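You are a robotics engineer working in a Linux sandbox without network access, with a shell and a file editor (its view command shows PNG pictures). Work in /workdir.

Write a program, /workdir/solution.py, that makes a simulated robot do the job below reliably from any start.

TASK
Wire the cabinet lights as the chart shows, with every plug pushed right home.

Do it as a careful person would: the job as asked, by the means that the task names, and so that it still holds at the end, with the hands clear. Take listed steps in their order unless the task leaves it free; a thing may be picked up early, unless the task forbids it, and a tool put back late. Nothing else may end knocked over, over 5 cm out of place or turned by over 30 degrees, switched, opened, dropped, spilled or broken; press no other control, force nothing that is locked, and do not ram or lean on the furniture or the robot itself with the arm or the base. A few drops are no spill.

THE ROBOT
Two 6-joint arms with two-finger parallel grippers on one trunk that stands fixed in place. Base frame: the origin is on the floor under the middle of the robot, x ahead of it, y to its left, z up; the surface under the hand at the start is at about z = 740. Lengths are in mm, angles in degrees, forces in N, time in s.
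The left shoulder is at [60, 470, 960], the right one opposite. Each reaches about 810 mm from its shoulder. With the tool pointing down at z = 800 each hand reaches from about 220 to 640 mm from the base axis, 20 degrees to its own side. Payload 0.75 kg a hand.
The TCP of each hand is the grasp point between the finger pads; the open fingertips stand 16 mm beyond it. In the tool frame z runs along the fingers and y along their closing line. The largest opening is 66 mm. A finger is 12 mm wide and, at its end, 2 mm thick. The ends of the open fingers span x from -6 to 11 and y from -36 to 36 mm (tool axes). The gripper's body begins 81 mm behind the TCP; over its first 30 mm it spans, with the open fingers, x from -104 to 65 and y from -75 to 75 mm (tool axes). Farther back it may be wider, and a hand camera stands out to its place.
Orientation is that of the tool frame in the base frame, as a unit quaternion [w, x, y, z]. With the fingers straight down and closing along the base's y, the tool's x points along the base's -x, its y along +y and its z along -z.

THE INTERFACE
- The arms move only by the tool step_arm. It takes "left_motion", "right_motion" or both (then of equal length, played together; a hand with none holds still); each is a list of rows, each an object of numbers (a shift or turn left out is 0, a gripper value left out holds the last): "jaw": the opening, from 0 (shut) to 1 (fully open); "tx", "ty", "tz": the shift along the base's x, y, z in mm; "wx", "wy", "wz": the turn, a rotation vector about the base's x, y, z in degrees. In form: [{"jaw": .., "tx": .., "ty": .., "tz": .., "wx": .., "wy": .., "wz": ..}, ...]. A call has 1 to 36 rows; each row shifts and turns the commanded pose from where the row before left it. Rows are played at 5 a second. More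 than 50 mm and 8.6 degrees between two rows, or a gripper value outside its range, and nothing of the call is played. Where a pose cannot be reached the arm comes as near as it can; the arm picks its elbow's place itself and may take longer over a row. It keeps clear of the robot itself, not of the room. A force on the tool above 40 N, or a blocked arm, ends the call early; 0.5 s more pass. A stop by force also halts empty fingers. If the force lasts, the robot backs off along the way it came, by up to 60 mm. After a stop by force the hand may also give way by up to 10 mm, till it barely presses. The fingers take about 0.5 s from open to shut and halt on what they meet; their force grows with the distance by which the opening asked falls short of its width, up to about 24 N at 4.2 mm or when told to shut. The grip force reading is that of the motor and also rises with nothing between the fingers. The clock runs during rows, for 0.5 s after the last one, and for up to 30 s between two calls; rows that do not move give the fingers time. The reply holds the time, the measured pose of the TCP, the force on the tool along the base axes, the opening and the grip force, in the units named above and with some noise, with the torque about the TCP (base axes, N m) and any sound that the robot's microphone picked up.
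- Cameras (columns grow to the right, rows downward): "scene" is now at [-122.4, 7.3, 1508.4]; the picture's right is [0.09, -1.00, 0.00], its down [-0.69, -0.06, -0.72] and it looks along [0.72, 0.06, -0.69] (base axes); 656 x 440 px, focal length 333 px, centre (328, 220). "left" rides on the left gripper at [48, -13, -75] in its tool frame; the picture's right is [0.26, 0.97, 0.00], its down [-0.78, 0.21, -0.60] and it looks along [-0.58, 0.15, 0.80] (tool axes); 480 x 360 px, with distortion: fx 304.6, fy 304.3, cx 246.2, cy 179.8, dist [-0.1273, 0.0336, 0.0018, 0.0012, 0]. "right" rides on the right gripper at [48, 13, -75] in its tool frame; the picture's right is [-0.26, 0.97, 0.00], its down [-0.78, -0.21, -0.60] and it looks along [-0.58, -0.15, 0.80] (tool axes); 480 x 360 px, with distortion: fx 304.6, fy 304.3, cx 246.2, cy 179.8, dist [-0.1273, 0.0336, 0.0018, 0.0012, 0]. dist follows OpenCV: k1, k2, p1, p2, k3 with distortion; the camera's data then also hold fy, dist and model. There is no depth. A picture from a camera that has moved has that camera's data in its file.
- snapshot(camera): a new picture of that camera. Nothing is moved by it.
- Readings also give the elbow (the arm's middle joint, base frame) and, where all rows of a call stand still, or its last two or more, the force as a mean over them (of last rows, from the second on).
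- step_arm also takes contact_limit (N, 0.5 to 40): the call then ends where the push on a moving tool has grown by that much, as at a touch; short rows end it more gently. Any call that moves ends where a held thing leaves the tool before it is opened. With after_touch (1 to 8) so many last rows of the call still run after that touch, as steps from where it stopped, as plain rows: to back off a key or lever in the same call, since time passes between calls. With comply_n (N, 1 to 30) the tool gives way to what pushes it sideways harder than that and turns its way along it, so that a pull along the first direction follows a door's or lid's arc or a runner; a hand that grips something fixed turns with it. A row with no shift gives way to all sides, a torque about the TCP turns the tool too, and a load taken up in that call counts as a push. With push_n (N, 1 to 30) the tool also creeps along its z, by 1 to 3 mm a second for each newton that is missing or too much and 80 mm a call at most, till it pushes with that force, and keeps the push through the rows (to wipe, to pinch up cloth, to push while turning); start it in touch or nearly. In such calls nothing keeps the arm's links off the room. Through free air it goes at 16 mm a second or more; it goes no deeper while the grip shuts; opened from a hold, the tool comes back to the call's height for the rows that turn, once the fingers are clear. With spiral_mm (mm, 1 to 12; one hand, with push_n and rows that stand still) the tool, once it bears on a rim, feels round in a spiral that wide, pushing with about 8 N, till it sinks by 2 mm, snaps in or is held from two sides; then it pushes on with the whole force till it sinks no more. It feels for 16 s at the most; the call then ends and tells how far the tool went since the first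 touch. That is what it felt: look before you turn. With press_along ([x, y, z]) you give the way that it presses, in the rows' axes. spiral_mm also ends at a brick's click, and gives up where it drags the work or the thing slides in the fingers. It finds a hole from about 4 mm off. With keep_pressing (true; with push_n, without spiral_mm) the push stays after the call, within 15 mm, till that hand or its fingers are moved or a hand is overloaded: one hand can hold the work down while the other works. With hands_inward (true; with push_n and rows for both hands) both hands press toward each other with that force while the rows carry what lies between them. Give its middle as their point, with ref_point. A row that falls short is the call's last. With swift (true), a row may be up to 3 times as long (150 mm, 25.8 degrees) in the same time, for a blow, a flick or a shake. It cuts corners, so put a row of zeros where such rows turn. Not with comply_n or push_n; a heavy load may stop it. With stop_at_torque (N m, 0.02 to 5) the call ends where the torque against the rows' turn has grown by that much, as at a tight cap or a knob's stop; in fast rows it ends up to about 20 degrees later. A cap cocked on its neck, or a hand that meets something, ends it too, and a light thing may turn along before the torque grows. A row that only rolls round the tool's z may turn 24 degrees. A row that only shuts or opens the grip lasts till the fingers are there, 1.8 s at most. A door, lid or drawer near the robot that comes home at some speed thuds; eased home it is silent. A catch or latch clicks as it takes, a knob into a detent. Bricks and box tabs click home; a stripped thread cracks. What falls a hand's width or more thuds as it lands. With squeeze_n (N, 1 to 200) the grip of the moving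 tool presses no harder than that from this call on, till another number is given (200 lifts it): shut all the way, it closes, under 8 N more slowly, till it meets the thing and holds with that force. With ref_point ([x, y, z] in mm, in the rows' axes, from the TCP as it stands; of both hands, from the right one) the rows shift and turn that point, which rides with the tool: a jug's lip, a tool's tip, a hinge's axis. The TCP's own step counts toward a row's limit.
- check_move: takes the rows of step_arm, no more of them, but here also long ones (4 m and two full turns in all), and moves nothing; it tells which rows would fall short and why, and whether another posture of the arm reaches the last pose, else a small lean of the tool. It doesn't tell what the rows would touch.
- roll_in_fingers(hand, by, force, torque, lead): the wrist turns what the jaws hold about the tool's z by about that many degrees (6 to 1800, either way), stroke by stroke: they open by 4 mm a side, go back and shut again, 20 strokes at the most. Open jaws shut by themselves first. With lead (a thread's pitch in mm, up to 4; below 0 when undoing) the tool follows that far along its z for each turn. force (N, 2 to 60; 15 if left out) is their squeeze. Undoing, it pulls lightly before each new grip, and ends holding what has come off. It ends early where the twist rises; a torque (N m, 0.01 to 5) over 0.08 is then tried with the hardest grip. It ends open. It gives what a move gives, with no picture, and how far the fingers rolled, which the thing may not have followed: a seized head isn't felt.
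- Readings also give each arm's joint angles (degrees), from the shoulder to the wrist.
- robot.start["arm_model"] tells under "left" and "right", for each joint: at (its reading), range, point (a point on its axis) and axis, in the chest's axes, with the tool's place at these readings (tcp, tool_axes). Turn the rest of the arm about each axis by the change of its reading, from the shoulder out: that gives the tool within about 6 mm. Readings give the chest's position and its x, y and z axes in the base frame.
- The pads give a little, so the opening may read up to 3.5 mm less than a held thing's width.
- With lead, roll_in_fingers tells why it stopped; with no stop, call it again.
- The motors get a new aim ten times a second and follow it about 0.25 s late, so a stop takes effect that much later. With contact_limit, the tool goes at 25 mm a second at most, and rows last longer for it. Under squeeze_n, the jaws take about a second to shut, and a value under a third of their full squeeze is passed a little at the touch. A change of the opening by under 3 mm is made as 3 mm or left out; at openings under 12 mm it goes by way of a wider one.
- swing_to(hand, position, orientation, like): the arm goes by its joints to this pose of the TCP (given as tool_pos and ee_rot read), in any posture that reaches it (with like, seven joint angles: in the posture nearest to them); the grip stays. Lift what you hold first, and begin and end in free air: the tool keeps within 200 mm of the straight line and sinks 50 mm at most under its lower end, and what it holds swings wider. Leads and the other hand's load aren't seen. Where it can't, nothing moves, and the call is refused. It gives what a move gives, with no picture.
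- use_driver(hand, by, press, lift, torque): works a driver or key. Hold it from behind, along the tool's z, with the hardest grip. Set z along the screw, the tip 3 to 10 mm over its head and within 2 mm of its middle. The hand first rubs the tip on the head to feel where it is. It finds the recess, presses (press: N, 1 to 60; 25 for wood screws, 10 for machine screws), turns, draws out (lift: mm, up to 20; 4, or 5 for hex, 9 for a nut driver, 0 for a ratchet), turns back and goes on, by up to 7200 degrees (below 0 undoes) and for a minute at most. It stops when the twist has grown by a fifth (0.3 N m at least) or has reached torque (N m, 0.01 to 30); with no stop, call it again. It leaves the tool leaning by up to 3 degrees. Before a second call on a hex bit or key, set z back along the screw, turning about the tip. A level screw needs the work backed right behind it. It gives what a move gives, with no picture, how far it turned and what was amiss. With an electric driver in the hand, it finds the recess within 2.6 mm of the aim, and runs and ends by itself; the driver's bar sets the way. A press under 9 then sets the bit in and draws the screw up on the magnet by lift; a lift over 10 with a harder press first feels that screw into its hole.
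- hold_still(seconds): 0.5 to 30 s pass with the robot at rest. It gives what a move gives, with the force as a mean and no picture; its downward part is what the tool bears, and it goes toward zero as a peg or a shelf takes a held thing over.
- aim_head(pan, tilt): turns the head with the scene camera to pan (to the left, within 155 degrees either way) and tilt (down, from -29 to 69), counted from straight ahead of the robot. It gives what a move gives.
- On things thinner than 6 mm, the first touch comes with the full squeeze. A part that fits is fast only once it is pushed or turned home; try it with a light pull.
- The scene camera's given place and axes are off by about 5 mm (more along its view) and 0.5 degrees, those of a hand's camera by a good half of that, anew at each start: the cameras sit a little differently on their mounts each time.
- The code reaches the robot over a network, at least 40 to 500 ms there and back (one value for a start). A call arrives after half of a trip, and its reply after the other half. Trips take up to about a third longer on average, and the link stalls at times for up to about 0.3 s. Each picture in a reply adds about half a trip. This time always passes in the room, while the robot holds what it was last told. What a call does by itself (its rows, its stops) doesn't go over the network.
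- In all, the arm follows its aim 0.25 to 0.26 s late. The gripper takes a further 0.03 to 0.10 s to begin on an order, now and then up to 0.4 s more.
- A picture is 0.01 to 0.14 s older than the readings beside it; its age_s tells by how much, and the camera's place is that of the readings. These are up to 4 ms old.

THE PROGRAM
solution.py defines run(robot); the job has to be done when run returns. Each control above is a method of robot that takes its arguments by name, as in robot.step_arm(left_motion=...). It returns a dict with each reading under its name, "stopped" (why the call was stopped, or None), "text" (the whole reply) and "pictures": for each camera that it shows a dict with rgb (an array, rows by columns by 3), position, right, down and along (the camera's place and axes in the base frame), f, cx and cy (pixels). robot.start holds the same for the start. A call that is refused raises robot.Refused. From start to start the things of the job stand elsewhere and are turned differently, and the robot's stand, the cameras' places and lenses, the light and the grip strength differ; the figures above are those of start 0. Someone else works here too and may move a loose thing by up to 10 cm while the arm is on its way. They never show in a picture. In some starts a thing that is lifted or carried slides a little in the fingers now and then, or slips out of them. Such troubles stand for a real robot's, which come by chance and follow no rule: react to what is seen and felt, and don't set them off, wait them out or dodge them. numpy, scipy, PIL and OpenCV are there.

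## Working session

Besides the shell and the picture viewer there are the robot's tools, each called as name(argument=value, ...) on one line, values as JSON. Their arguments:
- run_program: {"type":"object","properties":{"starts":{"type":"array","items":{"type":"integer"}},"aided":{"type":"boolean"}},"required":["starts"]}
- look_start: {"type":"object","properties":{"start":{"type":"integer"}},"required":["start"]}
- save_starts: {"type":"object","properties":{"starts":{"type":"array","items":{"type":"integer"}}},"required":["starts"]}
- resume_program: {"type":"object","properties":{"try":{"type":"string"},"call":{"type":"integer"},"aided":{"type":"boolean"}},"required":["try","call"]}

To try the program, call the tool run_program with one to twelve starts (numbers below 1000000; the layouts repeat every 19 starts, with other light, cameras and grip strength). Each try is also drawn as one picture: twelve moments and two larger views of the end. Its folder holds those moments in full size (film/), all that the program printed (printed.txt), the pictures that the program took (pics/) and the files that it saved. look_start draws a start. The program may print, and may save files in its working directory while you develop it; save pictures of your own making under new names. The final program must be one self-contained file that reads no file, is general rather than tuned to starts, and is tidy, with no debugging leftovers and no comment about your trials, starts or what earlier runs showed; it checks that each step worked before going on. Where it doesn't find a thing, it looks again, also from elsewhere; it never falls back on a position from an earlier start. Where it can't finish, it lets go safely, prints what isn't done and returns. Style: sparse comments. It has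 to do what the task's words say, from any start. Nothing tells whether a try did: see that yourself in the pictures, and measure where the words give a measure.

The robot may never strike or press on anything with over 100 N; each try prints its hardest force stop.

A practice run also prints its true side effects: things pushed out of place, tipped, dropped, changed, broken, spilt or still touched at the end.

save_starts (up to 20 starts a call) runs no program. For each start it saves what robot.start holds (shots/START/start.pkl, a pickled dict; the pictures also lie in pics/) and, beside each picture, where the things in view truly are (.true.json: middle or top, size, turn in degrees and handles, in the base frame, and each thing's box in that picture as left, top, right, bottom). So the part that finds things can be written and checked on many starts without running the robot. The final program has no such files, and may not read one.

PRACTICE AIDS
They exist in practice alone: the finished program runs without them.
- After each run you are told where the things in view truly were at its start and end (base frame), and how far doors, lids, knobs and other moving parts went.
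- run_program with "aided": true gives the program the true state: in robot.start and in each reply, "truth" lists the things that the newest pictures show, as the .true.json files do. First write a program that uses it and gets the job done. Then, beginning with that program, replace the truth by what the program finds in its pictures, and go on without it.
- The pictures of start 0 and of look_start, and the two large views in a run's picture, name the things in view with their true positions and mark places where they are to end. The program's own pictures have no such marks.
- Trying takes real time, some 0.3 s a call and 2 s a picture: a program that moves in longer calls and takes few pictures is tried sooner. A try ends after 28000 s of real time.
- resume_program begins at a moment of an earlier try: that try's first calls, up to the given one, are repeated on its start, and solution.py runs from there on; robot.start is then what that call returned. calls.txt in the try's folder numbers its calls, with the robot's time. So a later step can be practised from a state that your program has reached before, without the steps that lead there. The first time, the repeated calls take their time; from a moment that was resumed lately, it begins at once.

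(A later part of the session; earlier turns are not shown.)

```bash
cd /workdir && cat build.sh devhook.py smoke.py; (time python smoke.py plan) 2>&1 | tail -40
```

```text
#!/bin/bash
cd /workdir; cat src/[a-e]_*.py > core.py; cat core.py "$@" > solution.py


import pickle,sys,time
np.set_printoptions(precision=1,suppress=True,linewidth=220)
_T=open('trace.txt','w')
_S={'n':0,'t':0,'truth':None,'all':{}}
def _tr(*a): print(f"[{_S['n']} {_S['t']:.0f}]",*a,file=_T,flush=True)
def _org(t):
    for x in t:
        if x['name']=='light panel': b=x['centre'];_S['org']=np.array([b[0]-63,b[1]+10,758.])
class _Log:
    def __init__(s, r):
        s._r = r; s.start = r.start; s.Refused = r.Refused; s._f = open('log.pkl', 'wb')
        pickle.dump(('start', {}, r.start), s._f)
    def __getattr__(s, name):
        def call(**k):
            o = getattr(s._r, name)(**k);_S['n']+=1;_S['t']=o.get('time_s',_S['t'])
            pickle.dump((name, k, o), s._f); s._f.flush()
            if name=='snapshot' and o.get('truth'): _S['truth']=o['truth'];_org(o['truth'])
            if name=='step_arm':
                x=[l for l in o['text'].split('\n') if not l.startswith(('left_','right_','left joints','right joints','chest','head ','time','stops so'))]
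                h='left' if 'left_motion' in k else 'right'
                if 'push_n' in k: _tr('   press',h,k['push_n'],o[h+'_tool_pos'],o.get(h+'_mean force'),*x)
                elif x: _tr('   !!',h,*x)
            return o
        return call
def _wrap(cls,name,after):
    f=getattr(cls,name)
    def g(s,*a,**k):
        try: r=f(s,*a,**k)
        except Trouble as e: _tr(name,'TROUBLE',e);raise
        after(s,r,*a,**k);return r
    setattr(cls,name,g)
def _p(P): return f'{P[:3,3]} h{heading(P):.0f} d{dip(P):.0f}'
def _true(kind,P):
    T=_S['truth']
    if not T or 'org' not in _S: return ''
    c=carry(P,(PINS[kind][1]/2-5,0,0));L=[(np.array(t['centre'])-_S['org'],t) for t in T if t['name']==kind+' plug']
    if not L: return ''
    q,t=min(L,key=lambda q:np.linalg.norm(q[0]-c))
    return f"| err {c-q} true d{90-t['tilt']}"
_V=open('views.pkl','wb')
def _keep(tag,kind,what,view):
    pickle.dump((_S['n'],tag,kind,what,view.camera,np.packbits(view.clear>0.5)),_V);_V.flush()
_fp=find_plugs
def find_plugs(view,kind,level):
    P=_fp(view,kind,level);_tr('plugs',level,*[f'{_p(p.pose)} {p.share:.2f} {len(p.cable)} {[j for j,q in enumerate(P) if q is not p and joins(p,q)]};' for p in P])
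    _keep('find',kind,(level,[tuple(p) for p in P]),view);return P
_fit=fit_plug
def fit_plug(view,kind,guess,doubt,reach,hops=0,roll=0.0):
    r=_fit(view,kind,guess,doubt,reach,hops,roll)
    who=sys._getframe(1).f_code.co_name
    if who in ('measure','fit'):
        _tr('      fit',offset(guess,r[0]),f'{r[1]:.2f}');_keep(who,kind,(guess,r[0],r[1]),view)
    return r
_me=measure
def measure(view,kind,guess,doubt):
    r=_me(view,kind,guess,doubt);_tr('  measure',_p(r),_true(kind,r));return r
_fx=Arm.fix
def _fix(s,v,wide=False):
    p=s.pose;r=_fx(s,v,wide);_tr('      fix',s.side,'wide'*wide,r,offset(p,s.pose));_keep('fix',s.side,r,v);return r
Arm.fix=_fix
_wrap(Arm,'settle',lambda s,r,g,*a,**k:_tr('      settle',offset(g,s.pose)))
_wrap(Job,'find',lambda s,r,*a:_tr('FIND',a,_p(r[0]),r[1]))
_di=depth_in
def depth_in(v,so,l):
    r=_di(v,so,l);_tr('depth',so,r);_keep('depth',so,r,v);return r
_wrap(Job,'grasp',lambda s,r,arm,kind,*a:_tr('grasp',arm.side,'r%.0f'%np.degrees(np.arcsin(arm.pose[2,1])),arm.opening,'p%.0f'%np.degrees(np.arcsin(s.grip.held[2,0])),'share %.2f'%s.grip.share,s.grip.held[:3,3],_p(s.grip.pose),_true(kind,s.grip.pose)))
_wrap(Grip,'look',lambda s,r,*a,**k:_tr('    look',r,'%.2f'%s.share,'held',s.held[:3,3],'tip',carry(s.pose,pin_tip(s.kind)),f'h{heading(s.pose):.0f} d{dip(s.pose):.0f}',_true(s.kind,s.pose)))
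_wrap(Grip,'touches_face',lambda s,r,*a:_tr('  TOUCH scale %.3f'%s.scale,carry(s.pose,pin_tip(s.kind))))
for _n in ('carry_over','line_up','hold_panel','enter','set_down','regain_sight','let_go','follow_panel','secure','inspect','overlook','start_over'):
    _wrap(Job,_n,lambda s,r,*a,_n=_n,**k:_n=='overlook' or _tr(_n,'done'))
_wrap(Job,'push_home',lambda s,r,so,*a:_tr('HOME' if so in s.home else 'NOT HOME',so,'roll',s.grip.roll))
_wrap(Arm,'add_force',lambda s,r,f:_tr('     shove',s.drag-s.force,s.pose[:3,3],'p%.1f'%np.degrees(np.arcsin(s.pose[0,2]))))
_wrap(Arm,'glide',lambda s,r,f:_tr('   drag',s.drag))
_wrap(Job,'level_plug',lambda s,r,so:_tr('LEVEL','-','p%.0f'%s.grip.pitch,'share %.2f'%s.grip.share,s.grip.held[:3,3],_p(s.grip.pose),_true(s.grip.kind,s.grip.pose)))
_wrap(Job,'connect',lambda s,r,*a:None)
_run=run
def run(robot):
    t=robot.start.get('truth');t0=time.time()
    if t: _org(t)
    _run(_Log(robot))
    _tr('END real',round(time.time()-t0),'cpu',round(time.process_time()))
# loose replay of an old log: only there to shake out Python errors and to tabulate the planner
import sys,time,numpy as np
from dev import readlog
import core
from core import *
class Loose:
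    class Refused(Exception): pass
    def __init__(s,run): s.L=readlog(run);s.start=s.L[0][2];s.i=0;s.last=s.start
    def step_arm(s,**k):
        rows=k.get('left_motion') or k['right_motion'];assert 1<=len(rows)<=36
        for r in rows: assert np.linalg.norm([r.get(a,0) for a in('tx','ty','tz')])<=50 and np.linalg.norm([r.get(a,0) for a in('wx','wy','wz')])<=8.6,r
        if s.L[s.i+1][0]=='step_arm': s.i+=1;s.last=s.L[s.i][2]
        return s.last
    def snapshot(s,camera):
        while True:
            s.i+=1
            if s.i>=len(s.L)-2: raise SystemExit('log used up')
            if s.L[s.i][0]=='snapshot' and camera in s.L[s.i][2]['pictures']: return s.L[s.i][2]
    def aim_head(s,**k): return s.last
if sys.argv[1]=='plan':
    R=Loose('009_start17');job=Job(R)
    for org in ((290,-30),(290,70),(340,120),(380,-17),(390,20),(390,70),(385,141),(390,170)):
        for a in job.arms: a.rebase(pose((-org[0],-org[1],-758)))
        out=[];t=time.time()
        for y,so in ((240,'switch IN'),(175,'switch OUT'),(95,'splitter IN'),(30,'lamp A'),(-50,'splitter A'),(-115,'splitter B'),(-195,'lamp B'),(-260,'splitter C'),(-340,'lamp C')):
            c,a=job.plan(pose((212,y,6.5)),so);c2,a2=job.plan(pose((165,y,6.5)),so);out.append(f'{y}:{a.side[0]}{c:.0f}/{a2.side[0]}{c2:.0f}')
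        print(org,*out,'%.3fs'%((time.time()-t)/18))
else:
    for n in ('find','grasp','carry_over','hold_panel','enter','push_home','secure','set_down','let_go'):
        def w(f,n=n):
            def g(s,*a):
                t=time.time();r=f(s,*a);print(n,s.robot.i,'%.1fs'%(time.time()-t),end='; ',flush=True);return r
            return g
        setattr(Job,n,w(getattr(Job,n)))
    Job.neighbours=lambda s,k:[]
    run(Loose(sys.argv[1]))
(290, -30) 240:l0/l0 175:l0/l0 95:l7/l6 30:l11/l4 -50:r0/r0 -115:r0/r0 -195:r0/r0 -260:r0/r0 -340:r0/r0 0.039s
(290, 70) 240:l0/l0 175:l0/l0 95:l0/l0 30:l0/l0 -50:l7/l1 -115:r3/r0 -195:r0/r0 -260:r0/r0 -340:r0/r0 0.040s
(340, 120) 240:l0/l0 175:l0/l0 95:l0/l0 30:l0/l0 -50:l7/l0 -115:l22/l11 -195:r6/r0 -260:r1/r1 -340:r0/r0 0.043s
(380, -17) 240:l0/l0 175:l3/l0 95:l25/l18 30:l32/l16 -50:r14/r6 -115:r5/r0 -195:r0/r0 -260:r0/r0 -340:r0/r0 0.040s
(390, 20) 240:l0/l0 175:l1/l0 95:l15/l8 30:l19/l10 -50:r32/r15 -115:r11/r4 -195:r3/r0 -260:r0/r0 -340:r0/r0 0.040s
(390, 70) 240:l0/l0 175:l0/l0 95:l4/l0 30:l10/l4 -50:l37/l20 -115:r26/r14 -195:r7/r1 -260:r2/r0 -340:r0/r0 0.040s
(385, 141) 240:l0/l0 175:l0/l0 95:l0/l0 30:l3/l0 -50:l11/l4 -115:l30/l14 -195:r17/r9 -260:r14/r8 -340:r1/r0 0.041s
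(390, 170) 240:l0/l0 175:l0/l0 95:l0/l0 30:l1/l0 -50:l8/l2 -115:l18/l9 -195:r32/r16 -260:r27/r20 -340:r3/r0 0.045s

real	0m7.980s
user	0m7.778s
sys	0m0.367s
```

```bash
cd /workdir && (time timeout 500 python smoke.py 019_start95) 2>&1 | tail -20
```

```text
find 9 2.7s; the fingers do not hold the plug
let_go 15 0.0s; log used up

real	0m5.167s
user	0m5.350s
sys	0m0.343s
```

```bash
cd /workdir && cat src/b_vision.py src/d_find.py
```

```text
class View:
    """A picture with its lens, the camera's pose and a mask of what the fingers hide."""

    def __init__(self, picture):
        self.rgb = picture["rgb"].astype(np.float32)
        self.focal = np.array([picture["f"], picture.get("fy", picture["f"])])
        self.centre = np.array([picture["cx"], picture["cy"]])
        self.dist = np.array(picture.get("dist", np.zeros(5)), float)
        axes = np.column_stack([picture["right"], picture["down"], picture["along"]])
        self.camera = pose(picture["position"], Rotation.from_matrix(axes).as_matrix())
        self.clear = np.ones(self.rgb.shape[:2], np.float32)

    def pixels(self, points):
        """Pixels of points in the camera's frame; those far outside the lens's field are sent off the picture."""
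        flat = points[..., :2] / np.maximum(points[..., 2:], 1e-3)
        x, y = flat[..., 0], flat[..., 1]
        r2 = np.minimum(x * x + y * y, 2.0)
        k1, k2, p1, p2, _ = self.dist
        gain = 1 + k1 * r2 + k2 * r2 * r2
        near = r2 < 2.0
        bent = np.stack([x * gain + near * (2 * p1 * x * y + p2 * (r2 + 2 * x * x)),
                         y * gain + near * (p1 * (r2 + 2 * y * y) + 2 * p2 * x * y)], -1)
        return np.clip(bent * self.focal + self.centre, -8000, 8000)

    def project(self, points):
        return self.pixels(carry(inverse(self.camera), points))

    def shows(self, pixels):
        return sample(self.clear, pixels) > 0.99

    def flatten(self, xs, ys, z):
        """The level plane at height z as a picture, rows along xs, with the mask of where it is seen."""
        grid = np.stack(np.meshgrid(xs, ys, [z], indexing="ij"), -1)[:, :, 0]
        pixels = self.project(grid)
        return sample(self.rgb, pixels), self.shows(pixels)


def sample(image, pixels):
    count = pixels[..., 0].size
    flat = np.zeros((-(-count // 512) * 512 + 512, 2), np.float32)
    flat[:count] = pixels.reshape(-1, 2)
    values = cv2.remap(image, flat.reshape(-1, 512, 2), None, cv2.INTER_LINEAR)
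    return values.reshape(len(flat), -1)[:count].reshape(pixels.shape[:-1] + image.shape[2:])


# Points on an object's edges. tint is the direction of the colour step going inward (zero: any step).
Edges = namedtuple("Edges", "point tangent inward tint weight")
BRIGHT, DARK, ANY = np.full(3, 0.577), np.full(3, -0.577), np.zeros(3)


def edges(points, tangents, inwards, tint, weight=1.0):
    points = np.asarray(points, float)
    spread = [np.broadcast_to(np.asarray(part, float), points.shape) for part in (tangents, inwards, tint)]
    return Edges(points, *spread, np.full(len(points), weight))


def joined(groups):
    return Edges(*[np.concatenate(parts) for parts in zip(*groups)])


def subset(outline, keep):
    return Edges(*[part[keep] for part in outline])


def line_edges(start, end, inward, tint, weight=1.0, spacing=3.0):
    start, end = np.array(start, float), np.array(end, float)
    length = np.linalg.norm(end - start)
    steps = np.linspace(2.0, length - 2.0, max(2, int(length / spacing)))[:, None] / length
    return edges(start + steps * (end - start), unit(end - start), inward, tint, weight)


def ring_edges(middle, radius, first, second, count, tint, weight=1.0):
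    angles = np.linspace(0, 2 * np.pi, count, endpoint=False)[:, None]
    outward = np.cos(angles) * first + np.sin(angles) * second
    return edges(middle + radius * outward, np.cross(np.cross(first, second), outward), -outward, tint, weight)


def edge_normals(view, outline, placed):
    """Pixels and inward normals of edge points, for an object at the pose `placed` in the camera's frame."""
    pixels = view.pixels(carry(placed, outline.point))
    along = unit(view.pixels(carry(placed, outline.point + 0.05 * outline.tangent)) - pixels)
    inward = view.pixels(carry(placed, outline.point + 0.05 * outline.inward)) - pixels
    normals = np.column_stack([-along[:, 1], along[:, 0]])
    return pixels, normals * np.sign((normals * inward).sum(1))[:, None]


def edge_steps(view, outline, pixels, normals, span):
    """The colour step at each offset along each normal."""
    offsets = np.arange(-span - 1, span + 1.01, 0.5)
    across = np.column_stack([-normals[:, 1], normals[:, 0]])[:, None]
    line = pixels[:, None] + offsets[None, :, None] * normals[:, None]
    profile = sum(sample(view.rgb, line + side * across) for side in (-1, 0, 1)) / 3
    step = profile[:, 4:] - profile[:, :-4]
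    steps = np.where(outline.tint.any(1)[:, None], (step * outline.tint[:, None]).sum(2), np.linalg.norm(step, axis=2))
    seen = view.shows(line)
    return offsets[2:-2], np.where(seen[:, 4:] & seen[:, :-4], steps, 0.0)


def find_edges(view, outline, pixels, normals, span):
    offsets, steps = edge_steps(view, outline, pixels, normals, span + 0.5)
    best = np.argmax(np.sqrt(np.maximum(steps, 0)) * (1 - 0.3 * (offsets / span) ** 2), axis=1)
    best = np.clip(best, 1, len(offsets) - 2)
    rows = np.arange(len(best))
    before, peak, after = (steps[rows, best + k] for k in (-1, 0, 1))
    bend = np.minimum(before - 2 * peak + after, -1e-6)
    found = offsets[best] + 0.5 * np.clip(0.5 * (before - after) / bend, -2, 2)
    return found, np.where((before > 0) & (after > 0), np.clip((peak - 6) / 20, 0, 1), 0.0)


def best_shift(view, outline, pixels, normals, reach):
    """The shift of the whole outline in the picture that meets the most edges, and how well it does."""
    offsets, steps = edge_steps(view, outline, pixels, normals, 1.5 * reach)
    steps = np.sqrt(np.clip(steps, 0, 80)) * outline.weight[:, None]
    axis = np.arange(-reach, reach + 0.1)
    shifts = np.stack(np.meshgrid(axis, axis), -1).reshape(-1, 2)
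    index = np.rint((normals @ shifts.T - offsets[0]) * 2).astype(int)
    score = np.take_along_axis(steps, np.clip(index, 0, len(offsets) - 1), 1).sum(0)
    score *= 1 - 0.1 * (shifts ** 2).sum(1) / reach ** 2
    return shifts[score.argmax()], score.max()


Fit = namedtuple("Fit", "values covariance support share")


def fit_outline(view, outline_at, place, prior, reach=0, start=None, spans=(4, 3, 2, 2)):
    """Fit the parameters of place(), an object's pose in the camera's frame, to the edges in the picture."""
    information = np.linalg.inv(prior)
    values = np.zeros(len(prior)) if start is None else np.array(start, float)
    for number, span in enumerate(spans):
        outline = outline_at(place(values))
        pixels, normals = edge_normals(view, outline, place(values))
        if reach and number == 0 and len(pixels):
            pixels = pixels + best_shift(view, outline, pixels, normals, reach)[0]
        seen = view.shows(pixels + 2 * normals) & view.shows(pixels - 2 * normals)
        if seen.sum() < 6:
            return Fit(values, prior, 0.0, 0.0)
        outline, pixels, normals = subset(outline, seen), pixels[seen], normals[seen]
        found, strength = find_edges(view, outline, pixels, normals, span)
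        goal = (pixels * normals).sum(1) + found

        def misses(trial):
            return (view.pixels(carry(place(trial), outline.point)) * normals).sum(1) - goal

        for scale in (np.inf if reach and number == 0 else span, span / 2, span / 4):
            miss = misses(values)
            slope = np.column_stack([(misses(values + step) - miss) / 0.01 for step in 0.01 * np.eye(len(values))])
            weight = strength * outline.weight / (1 + (miss / scale) ** 2)
            total = information + slope.T @ (slope * weight[:, None])
            values = values - np.linalg.solve(total, slope.T @ (weight * miss) + information @ values)
    support = (strength * outline.weight)[np.abs(misses(values)) < 1.0].sum()
    return Fit(values, np.linalg.inv(total), support, support / outline.weight.sum())


def label_edges(near, far, middle, half):
    z, left, right = BOX_HEIGHT + 0.5, middle + half, middle - half
    return [line_edges((near, right, z), (near, left, z), X, BRIGHT),
            line_edges((far, right, z), (far, left, z), -X, BRIGHT),
            line_edges((near, right, z), (far, right, z), Y, BRIGHT),
            line_edges((near, left, z), (far, left, z), -Y, BRIGHT)]


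def panel_faces():
    """The printed and moulded edges of the boxes, each group with the direction from which it can be seen."""
    groups = []
    for name, (middle, width, _) in BOXES.items():
        left, right, back, top = middle + width / 2, middle - width / 2, BOX_DEPTH - 0.7, BOX_HEIGHT - 0.7
        if name.startswith("lamp"):
            groups.append((ring_edges(np.array([44.6, middle, 25.7]), 24.8, X, Y, 40, BRIGHT), Z))
        else:
            groups += [(side, Z) for side in label_edges(37.1, 55.5, middle, width / 2 - 7)]
        groups += [(line_edges((back, right, top), (back, left, top), -X, ANY, 0.4, 5), -X),
                   (line_edges((0, left - 0.7, top), (back, left - 0.7, top), -Y, ANY, 0.4, 5), -Y),
                   (line_edges((0, right + 0.7, top), (back, right + 0.7, top), Y, ANY, 0.4, 5), Y),
                   (line_edges((0.7, right, 0.7), (0.7, left, 0.7), Z, ANY, 0.25, 5), -X)]
    for name, y in SOCKETS.items():
        groups += [(side, Z) for side in label_edges(3.85, 17.2, y, 12.15)]
        groups.append((ring_edges(np.array([0, y, SOCKET_Z]), PINS[SOCKET_KIND[name]][0] + 0.27, Y, Z, 12, DARK), -X))
    return joined([group for group, _ in groups]), np.concatenate([[face] * len(group.point) for group, face in groups])


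PANEL_EDGES, PANEL_FACING = panel_faces()


def panel_outline(placed):
    to_camera = unit(inverse(placed)[:3, 3] - PANEL_EDGES.point)
    least = np.where(PANEL_FACING[:, 1] == 0, 0.3, 0.05)
    return subset(PANEL_EDGES, (to_camera * PANEL_FACING).sum(1) > least)


def row_template(xs, ys):
    """The tops of the boxes as seen from above."""
    x, y = np.meshgrid(xs, ys, indexing="ij")
    image = np.full(x.shape + (3,), (130, 150, 150), np.float32)
    row = (x > 0) & (x < BOX_DEPTH)
    image[row & (abs(y) < 345)] = (80, 85, 85)
    for name, (middle, width, colour) in BOXES.items():
        image[row & (abs(y - middle) < width / 2)] = colour
        if name.startswith("lamp"):
            image[np.hypot(x - 44.6, y - middle) < 24.8] = (235, 235, 220)
        else:
            image[(abs(x - 46.3) < 9.2) & (abs(y - middle) < width / 2 - 7)] = 200
    for middle in SOCKETS.values():
        image[(abs(x - 10.5) < 6.7) & (abs(y - middle) < 12.2)] = 200
    return image


def detail(image, seen):
    seen = seen.astype(np.float32)
    mean = cv2.GaussianBlur(image * seen[..., None], (0, 0), 5) / (cv2.GaussianBlur(seen, (0, 0), 5)[..., None] + 1e-6)
    return (image - mean) * seen[..., None]


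def match_row(view, reach, yaws):
    """Search the row of boxes near where the view's pose puts it; gives the camera's pose and the likeness."""
    xs, ys = np.arange(-20.0, 92, 2), np.arange(-380.0, 380, 2)
    template = row_template(xs, ys)
    template = detail(template, np.ones(template.shape[:2]))
    wide_x, wide_y = np.arange(-20.0 - reach, 92 + reach, 2), np.arange(-380.0 - reach, 380 + reach, 2)
    given, best = view.camera, (None, -1.0)
    for yaw in yaws:
        view.camera = pose(given[:3, 3], turn(yaw * Z) @ given[:3, :3])
        image, seen = view.flatten(wide_x, wide_y, BOX_HEIGHT)
        image = detail(image, seen)
        energy = cv2.matchTemplate((image ** 2).sum(2), np.ones(template.shape[:2], np.float32), cv2.TM_CCORR)
        likeness = cv2.matchTemplate(image, template, cv2.TM_CCORR) / np.sqrt((energy + 1e6) * (template ** 2).sum())
        i, j = np.unravel_index(likeness.argmax(), likeness.shape)
        if likeness[i, j] > best[1]:
            best = (pose((reach - 2 * i, reach - 2 * j, 0)) @ view.camera, likeness[i, j])
    view.camera = given
    return best


def finger_outline(opening):
    groups = []
    for side in (1, -1):
        flip = np.array([1, side, 1])
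        heel, toe = np.array([7.9, opening / 2, 16.2]) * flip, np.array([-1.8, opening / 2, 16.2]) * flip
        back = heel + 2.05 * side * Y
        groups += [line_edges(back, back + np.array([6.0, 13.1, -30]) * flip, -X, DARK),
                   line_edges(toe, toe + np.array([-12.5, 3.5, -35]) * flip, side * Y, DARK),
                   line_edges(heel, toe, side * Y, DARK, spacing=1.8)]
    return joined(groups)


FINGER_PARTS = [
    [(7.9, 0, 16.2), (7.9, 2.1, 16.2), (-1.8, 0, 16.2), (18, 24, -33), (18, 4.5, -33), (-28, 7.3, -57), (-28, 40, -57)],
    [(x, y, z) for x, z in ((19, -31), (12, -26), (24, -45), (-28, -57), (-10, -30)) for y in (12, 75)],
]


def fill_hull(view, mask, points, value):
    """Paint the outline of a convex solid, given by its corners in the camera's frame."""
    pairs = np.triu_indices(len(points), 1)
    steps = np.linspace(0, 1, 5)[:, None, None]
    dense = points[pairs[0]] * steps + points[pairs[1]] * (1 - steps)
    hull = cv2.convexHull(np.rint(view.pixels(dense.reshape(-1, 3)) * 8).astype(np.int32))
    cv2.fillConvexPoly(mask, hull, value, cv2.LINE_8, 3)


def hide_fingers(view, mount, opening):
    for side in (1, -1):
        for part in FINGER_PARTS:
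            corners = (np.array(part, float) + opening / 2 * Y) * [1, side, 1]
            fill_hull(view, view.clear, carry(inverse(mount), corners), 0.0)
    view.clear = cv2.erode(view.clear, np.ones((3, 3), np.uint8))


# A plug's outline as it shows, less the mirroring edges: body length, width and rounding, pin radius and reach.
PLUG_LOOKS = {"black": (25.2, 12.3, 1.4, 3.15, 43.0), "white": (25.8, 13.0, 1.95, 1.6, 26.5)}


def plug_parts(kind):
    """Body, boot and pin as clouds of corners; x runs along the pin from the middle of the body."""
    length, width, rounding, radius, tip = PLUG_LOOKS[kind]

    def rings(*sections):
        angles = np.linspace(0, 2 * np.pi, 16, endpoint=False)
        return np.array([(x, r * np.cos(a), r * np.sin(a)) for x, r in sections for a in angles])

    signs = np.array([(a, b, c) for a in (1, -1) for b in (1, -1) for c in (1, -1)])
    corner = np.array([length, width, width]) / 2 - rounding + rounding * unit(np.array([X, Y, Z, X + Y, Y + Z, X + Z]))
    body = (signs[:, None] * corner).reshape(-1, 3)
    boot = rings((-length / 2, 4.0), (-length / 2 - BOOT_LENGTH, 2.8))
    dome = [(tip - radius + radius * np.sin(a), radius * np.cos(a)) for a in np.radians([0, 25, 50, 75])]
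    return body, boot, rings((length / 2, radius), *dome)


PLUG_PARTS = {kind: plug_parts(kind) for kind in PINS}
PLUG_TINT = {"black": DARK, "white": unit(np.array([1.0, 0.2, 0.4]))}


def plug_outline(kind, placed):
    """The plug's silhouette as seen from the camera; a white one also shows the near edge of its top."""
    parts = PLUG_PARTS[kind]
    flats = [(seen[:, :2] / seen[:, 2:] * 300).astype(np.float32) for seen in (carry(placed, part) for part in parts)]
    orders = [cv2.convexHull(flat, returnPoints=False)[:, 0] for flat in flats]
    groups = []
    for number, (part, flat, order) in enumerate(zip(parts, flats, orders)):
        loop = np.r_[order, order[0]]
        lengths = np.r_[0, np.cumsum(np.linalg.norm(np.diff(flat[loop], axis=0), axis=1))]
        marks = np.linspace(0, lengths[-1], (64, 20, 36)[number], endpoint=False)
        side = np.searchsorted(lengths, marks, "right") - 1
        share = ((marks - lengths[side]) / np.diff(lengths)[side])[:, None]
        first, second = loop[side], loop[side + 1]
        points = part[first] + share * (part[second] - part[first])
        spots = flat[first] + share * (flat[second] - flat[first])
        keep = np.ones(len(points), bool) if number != 1 else points[:, 0] > part[:, 0].min() + 1
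        for other in set(range(3)) - {number}:
            hull = flats[other][orders[other]]
            keep &= [cv2.pointPolygonTest(hull, (float(u), float(v)), True) < -0.7 for u, v in spots]
        at_tip = points[:, 0] > part[:, 0].max() - PINS[kind][0]
        tint, weight = (ANY, 0.5 + at_tip) if number == 2 else (PLUG_TINT[kind], 1.0)
        tangents = unit(part[second] - part[first])
        if number == 0 and kind == "white":
            weight = np.where(points[:, 2] < 0, 0.5, 1.0)
        groups.append(subset(edges(points, tangents, unit(part.mean(0) - points), tint, weight), keep))
    eye = inverse(placed)[:3, 3]
    if kind == "white" and abs(eye[0]) > BODY_LENGTH:
        x, z = np.sign(eye[0]) * (BODY_LENGTH / 2 - 0.7), BODY_WIDTH / 2 - 0.6
        groups.append(line_edges((x, -6, z), (x, 6, z), -x * X, ANY, spacing=1.2))
    return joined(groups)


def hide_plug(view, kind, placed):
    mask = np.ones_like(view.clear)
    for part in PLUG_PARTS[kind]:
        corners = np.rint(view.pixels(carry(placed, part)) * 8).astype(np.int32)
        cv2.fillConvexPoly(mask, cv2.convexHull(corners), 0.0, cv2.LINE_8, 3)
    view.clear = view.clear * cv2.erode(mask, np.ones((3, 3), np.uint8))


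Plug = namedtuple("Plug", "kind pose share cable")
SHADE_RANGE = {"black": (0.5, 1.15), "white": (0.0, 0.7)}

PLUG_TOP = np.array([(x, y, BODY_WIDTH / 2) for x in range(-10, 11) for y in (-3, 0, 3)])


def ground(x, y):
    """The height of what a plug would lie on."""
    on_panel = (x > PANEL_X[0]) & (x < PANEL_X[1]) & (y > PANEL_Y[0]) & (y < PANEL_Y[1])
    height = np.where(on_panel, 0.0, TABLE_Z)
    for middle, width, _ in BOXES.values():
        height = np.where((x > 0) & (x < BOX_DEPTH) & (abs(y - middle) < width / 2), BOX_HEIGHT, height)
    return height


def panel_colour(view):
    xs = np.r_[np.arange(PANEL_X[0], -20, 3), np.arange(BOX_DEPTH + 20, PANEL_X[1], 3)]
    image, seen = view.flatten(xs, np.arange(*PANEL_Y, 3), 0.0)
    if seen.sum() < 100:
        raise Trouble("the panel is not in view")
    return np.median(image[seen], axis=0)


def lead_coloured(kind, ratio):
    """Whether colours, given as ratios to the panel's, could be those of such a lead."""
    red, green, blue = np.moveaxis(ratio, -1, 0)
    neutral = (red > 0.9 * green) & (red < 1.3 * green) & (blue > 0.85 * green) & (blue < 1.25 * green)
    return neutral & (green < 0.6 if kind == "black" else (red > 0.95) & (red > 1.025 * green))


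class Level:
    """A level of the view as a map in mm, on which leads of one colour stand out bright."""

    def __init__(self, view, kind, z):
        self.kind, self.xs, self.ys = kind, np.arange(-220.0, 285), np.arange(-430.0, 430)
        image, self.seen = view.flatten(self.xs, self.ys, z)
        ratio = np.where(self.seen[..., None], image / panel_colour(view), 1.0).astype(np.float32)
        ratio = cv2.GaussianBlur(ratio, (0, 0), 0.8)
        self.shade = (np.log(ratio + 0.08) @ PLUG_TINT[kind]).astype(np.float32)
        self.coloured = cv2.blur(lead_coloured(kind, ratio).astype(np.float32), (3, 3))

    def at(self, image, points):
        return sample(image, (points - [self.xs[0], self.ys[0]])[..., ::-1])

    def likely_plugs(self):
        """Places and headings where the map looks like a plug's body with its boot, best first."""
        shade, responses = np.clip(self.shade, *SHADE_RANGE[self.kind]), []
        yaws, (u, v) = np.arange(0, 360, 10), np.mgrid[-32:33, -32:33]
        for angle in np.radians(yaws):
            x, y = u * np.cos(angle) + v * np.sin(angle), abs(v * np.cos(angle) - u * np.sin(angle))
            inside = (abs(x) < 13) & (y < 6.5) | (x < 0) & (x > -27) & (y < 3.5)
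            around = (abs(x) < 24) & (y < 15) & ((y > 9) | (x > 16))
            responses.append(cv2.filter2D(shade, -1, inside / inside.sum() - around / around.sum()))
        best = np.max(responses, axis=0) * cv2.blur(self.coloured, (9, 9))
        rows, columns = np.nonzero((best == cv2.dilate(best, np.ones((15, 15)))) & (best > 0.08))
        turns = yaws[np.array(responses)[:, rows, columns].argmax(0)]
        return np.column_stack([self.xs[rows], self.ys[columns], turns])[np.argsort(-best[rows, columns])]

    def ridge(self, points, angles):
        along = np.stack([np.cos(angles), np.sin(angles)], -1)
        across = along[..., ::-1] * [-1, 1]
        middle, left, right = (sum(self.at(self.shade, points + side * across + step * along) for step in (-2, 0, 2)) / 3
                               for side in (0, 5, -5))
        contrast = np.clip(np.minimum(middle - left, middle - right) / 0.3, 0, 1)
        return contrast * (0.3 + 0.7 * self.at(self.coloured, points))

    def follow(self, plug):
        """The likeliest course of the plug's cable, in steps of 4 mm, up to where it is lost."""
        points = carry(plug, [(-BODY_LENGTH / 2 - BOOT_LENGTH + 2, side, 0) for side in range(-3, 4)])[:, :2]
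        angles, scores = np.full(len(points), np.radians(heading(plug) + 180)), np.zeros(len(points))
        paths, bends = points[:, None], np.linspace(-0.3, 0.3, 7)
        best, best_score = paths[0, :0], 0.0
        for _ in range(int(CABLE_LENGTH / 4) + 3):
            angles = (angles[:, None] + bends).ravel()
            parents = np.repeat(np.arange(len(points)), len(bends))
            points = points[parents] + 4 * np.column_stack([np.cos(angles), np.sin(angles)])
            scores = (scores[:, None] - 3 * bends ** 2).ravel() + self.ridge(points, angles) - 0.25
            order = np.argsort(-scores)
            cells = np.rint(np.c_[points / 1.5, angles / 0.15])[order]
            keep = order[np.sort(np.unique(cells, axis=0, return_index=True)[1])[:150]]
            paths = np.concatenate([paths[parents[keep]], points[keep, None]], 1)
            points, angles, scores = points[keep], angles[keep], scores[keep]
            if scores[0] > best_score:
                best, best_score = paths[0], scores[0]
            if scores[0] < best_score - 3:
                break
        return best


def behind_box(view, points):
    ray = points[:, None] + unit(view.camera[:3, 3] - points)[:, None] * np.array([-1.0, 4, 10, 20])[:, None]
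    return ((ground(ray[..., 0], ray[..., 1]) == BOX_HEIGHT) & (ray[..., 2] < BOX_HEIGHT - 5)).any(1)


def fit_plug(view, kind, guess, doubt, reach, hops=0, roll=0.0):
    """Fit a plug that may be off the guess by this much along and about its own axes; each hop tries other turns."""
    free, to_camera = np.flatnonzero(doubt), inverse(view.camera)
    spread, rolled = np.array(doubt, float)[free], turn(roll * X)

    def place(values):
        step = np.eye(6)[:, free] @ values
        return to_camera @ guess @ pose(step[:3], turn(step[3:]) @ rolled)

    def outline_at(placed):
        outline = plug_outline(kind, placed)
        return subset(outline, ~behind_box(view, carry(view.camera @ placed, outline.point)))

    def merit(fit):
        return fit.share * min(1.0, fit.support / 25) - 0.015 * ((fit.values / spread) ** 2).sum()

    prior = np.diag(spread ** 2)
    best = fit_outline(view, outline_at, place, prior, reach)
    turns = [size * spread * (free == axis) for axis in (3, 4, 5) if doubt[axis] > 3
             for size in ((-1.5, -0.7, 0.7, 1.5) if axis == 4 else (-1, 1))]
    for _ in range(hops):
        rival = max((fit_outline(view, outline_at, place, prior, reach, best.values + step) for step in turns), key=merit)
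        if merit(rival) < merit(best) + 0.01:
            break
        best = rival
    return view.camera @ place(best.values) @ pose(rotation=rolled.T), best.share * min(1.0, best.support / 25)


def along_ray(view, plug, scale):
    eye = view.camera[:3, 3]
    return pose(eye + scale * (plug[:3, 3] - eye), plug[:3, :3])


def ray_scale(view, plug, z):
    """The factor on the plug's distance from the camera that puts it at height z."""
    return (view.camera[2, 3] - z) / (view.camera[2, 3] - plug[2, 3])


def colour_ratios(view, points):
    pixels = view.project(points)
    return sample(view.rgb, pixels) * view.shows(pixels)[:, None] / panel_colour(view)


def coloured_share(view, kind, plug):
    return lead_coloured(kind, colour_ratios(view, carry(plug, PLUG_TOP))).mean()


def plug_coloured(view, kind, plug):
    """Whether body and boot have the lead's colour all over, and a black plug's pin is bright."""
    top = colour_ratios(view, carry(plug, PLUG_TOP))
    boot = colour_ratios(view, carry(plug, [(x, y, 2) for x in range(-24, -16) for y in (-1, 0, 1)]))
    pin = colour_ratios(view, carry(plug, [(x, 0, 1) for x in range(22, 40)]))
    if kind == "black":
        return min(lead_coloured(kind, top).mean(), lead_coloured(kind, boot).mean(), (pin[:, 1] > 0.65).mean()) > 0.6
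    unlettered = np.percentile(top[:, 1], 8) > 0.7 * np.percentile(top[:, 1], 80)
    return unlettered and lead_coloured(kind, top).mean() > 0.7 and np.median(boot[:, 0]) > 0.9


def sunk(plug):
    """Whether the plug would lie inside a box."""
    x, y, z = carry(plug, [(x, y, 0) for x in (-10, 0, 10) for y in (-3, 3)]).T
    return (z < ground(x, y) - 9).any()


def fit_loose(view, kind, x, y, z, yaw):
    """The plug, flat or tilted, that best fits at about this place and heading."""
    fits = [fit_plug(view, kind, pose((x, y, z), turn((yaw + swing) * Z)), (10, 10, 0, 0, 0, 10), 5)
            for swing in (0, -12, 12)]
    flat, share = max(fits, key=lambda fit: fit[1])
    if 0.35 < share < 0.8:
        tilted = fit_plug(view, kind, flat, (10, 10, 8, 10, 16, 8), 4, hops=2)
        if tilted[1] > share + 0.12:
            return tilted
    return flat, share


def find_plugs(view, kind, level):
    """The plugs of this colour that lie on this level, each with the course of its cable."""
    spots, cables, found = Level(view, kind, level + 8).likely_plugs(), Level(view, kind, level + 4), []
    on_level = np.any([ground(spots[:, 0] + step, spots[:, 1]) == level for step in (-20, 0, 20)], axis=0)
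    for x, y, yaw in spots[on_level][:12]:
        for about in (0, 180):
            plug, share = fit_loose(view, kind, x, y, level + BODY_WIDTH / 2, yaw + about)
            if share > 0.5 and not sunk(plug) and plug_coloured(view, kind, plug):
                flat = along_ray(view, plug, ray_scale(view, plug, level + BODY_WIDTH / 2))
                found.append(Plug(kind, plug, share, cables.follow(flat)))
    return distinct([plug for plug in found if len(plug.cable) >= 3])


def distinct(found):
    """Of plugs found at one place, the one seen best, with the longest cable seen there."""
    plugs = []
    for plug in sorted(found, key=lambda plug: -plug.share - 0.02 * min(len(plug.cable), 10)):
        if all(distance(plug.pose, other.pose) > 24 for other in plugs):
            alike = [other.cable for other in found if distance(plug.pose, other.pose) < 8 and other.pose[:3, 0] @ plug.pose[:3, 0] > 0.9]
            plugs.append(plug._replace(cable=max(alike, key=len)))
    return plugs


def distance(first, second):
    return np.linalg.norm(first[:2, 3] - second[:2, 3])


def dip(plug):
    """How far the pin points below the level."""
    return -np.degrees(np.arcsin(plug[2, 0]))


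def joins(plug, other):
    """Whether the plug's cable runs into the other plug's boot."""
    boot = carry(other.pose, (-BODY_LENGTH / 2 - BOOT_LENGTH - 8, 0, 0))[:2]
    return len(plug.cable) > 50 and np.linalg.norm(plug.cable[50:] - boot, axis=1).min() < 7
```

```bash
cd /workdir && cp -r src src_v6 && ./build.sh devhook.py && python -m pyflakes core.py 2>&1 | head; python -c "import solution" && echo ok
```

```text
python3.13: No module named pyflakes
ok
```

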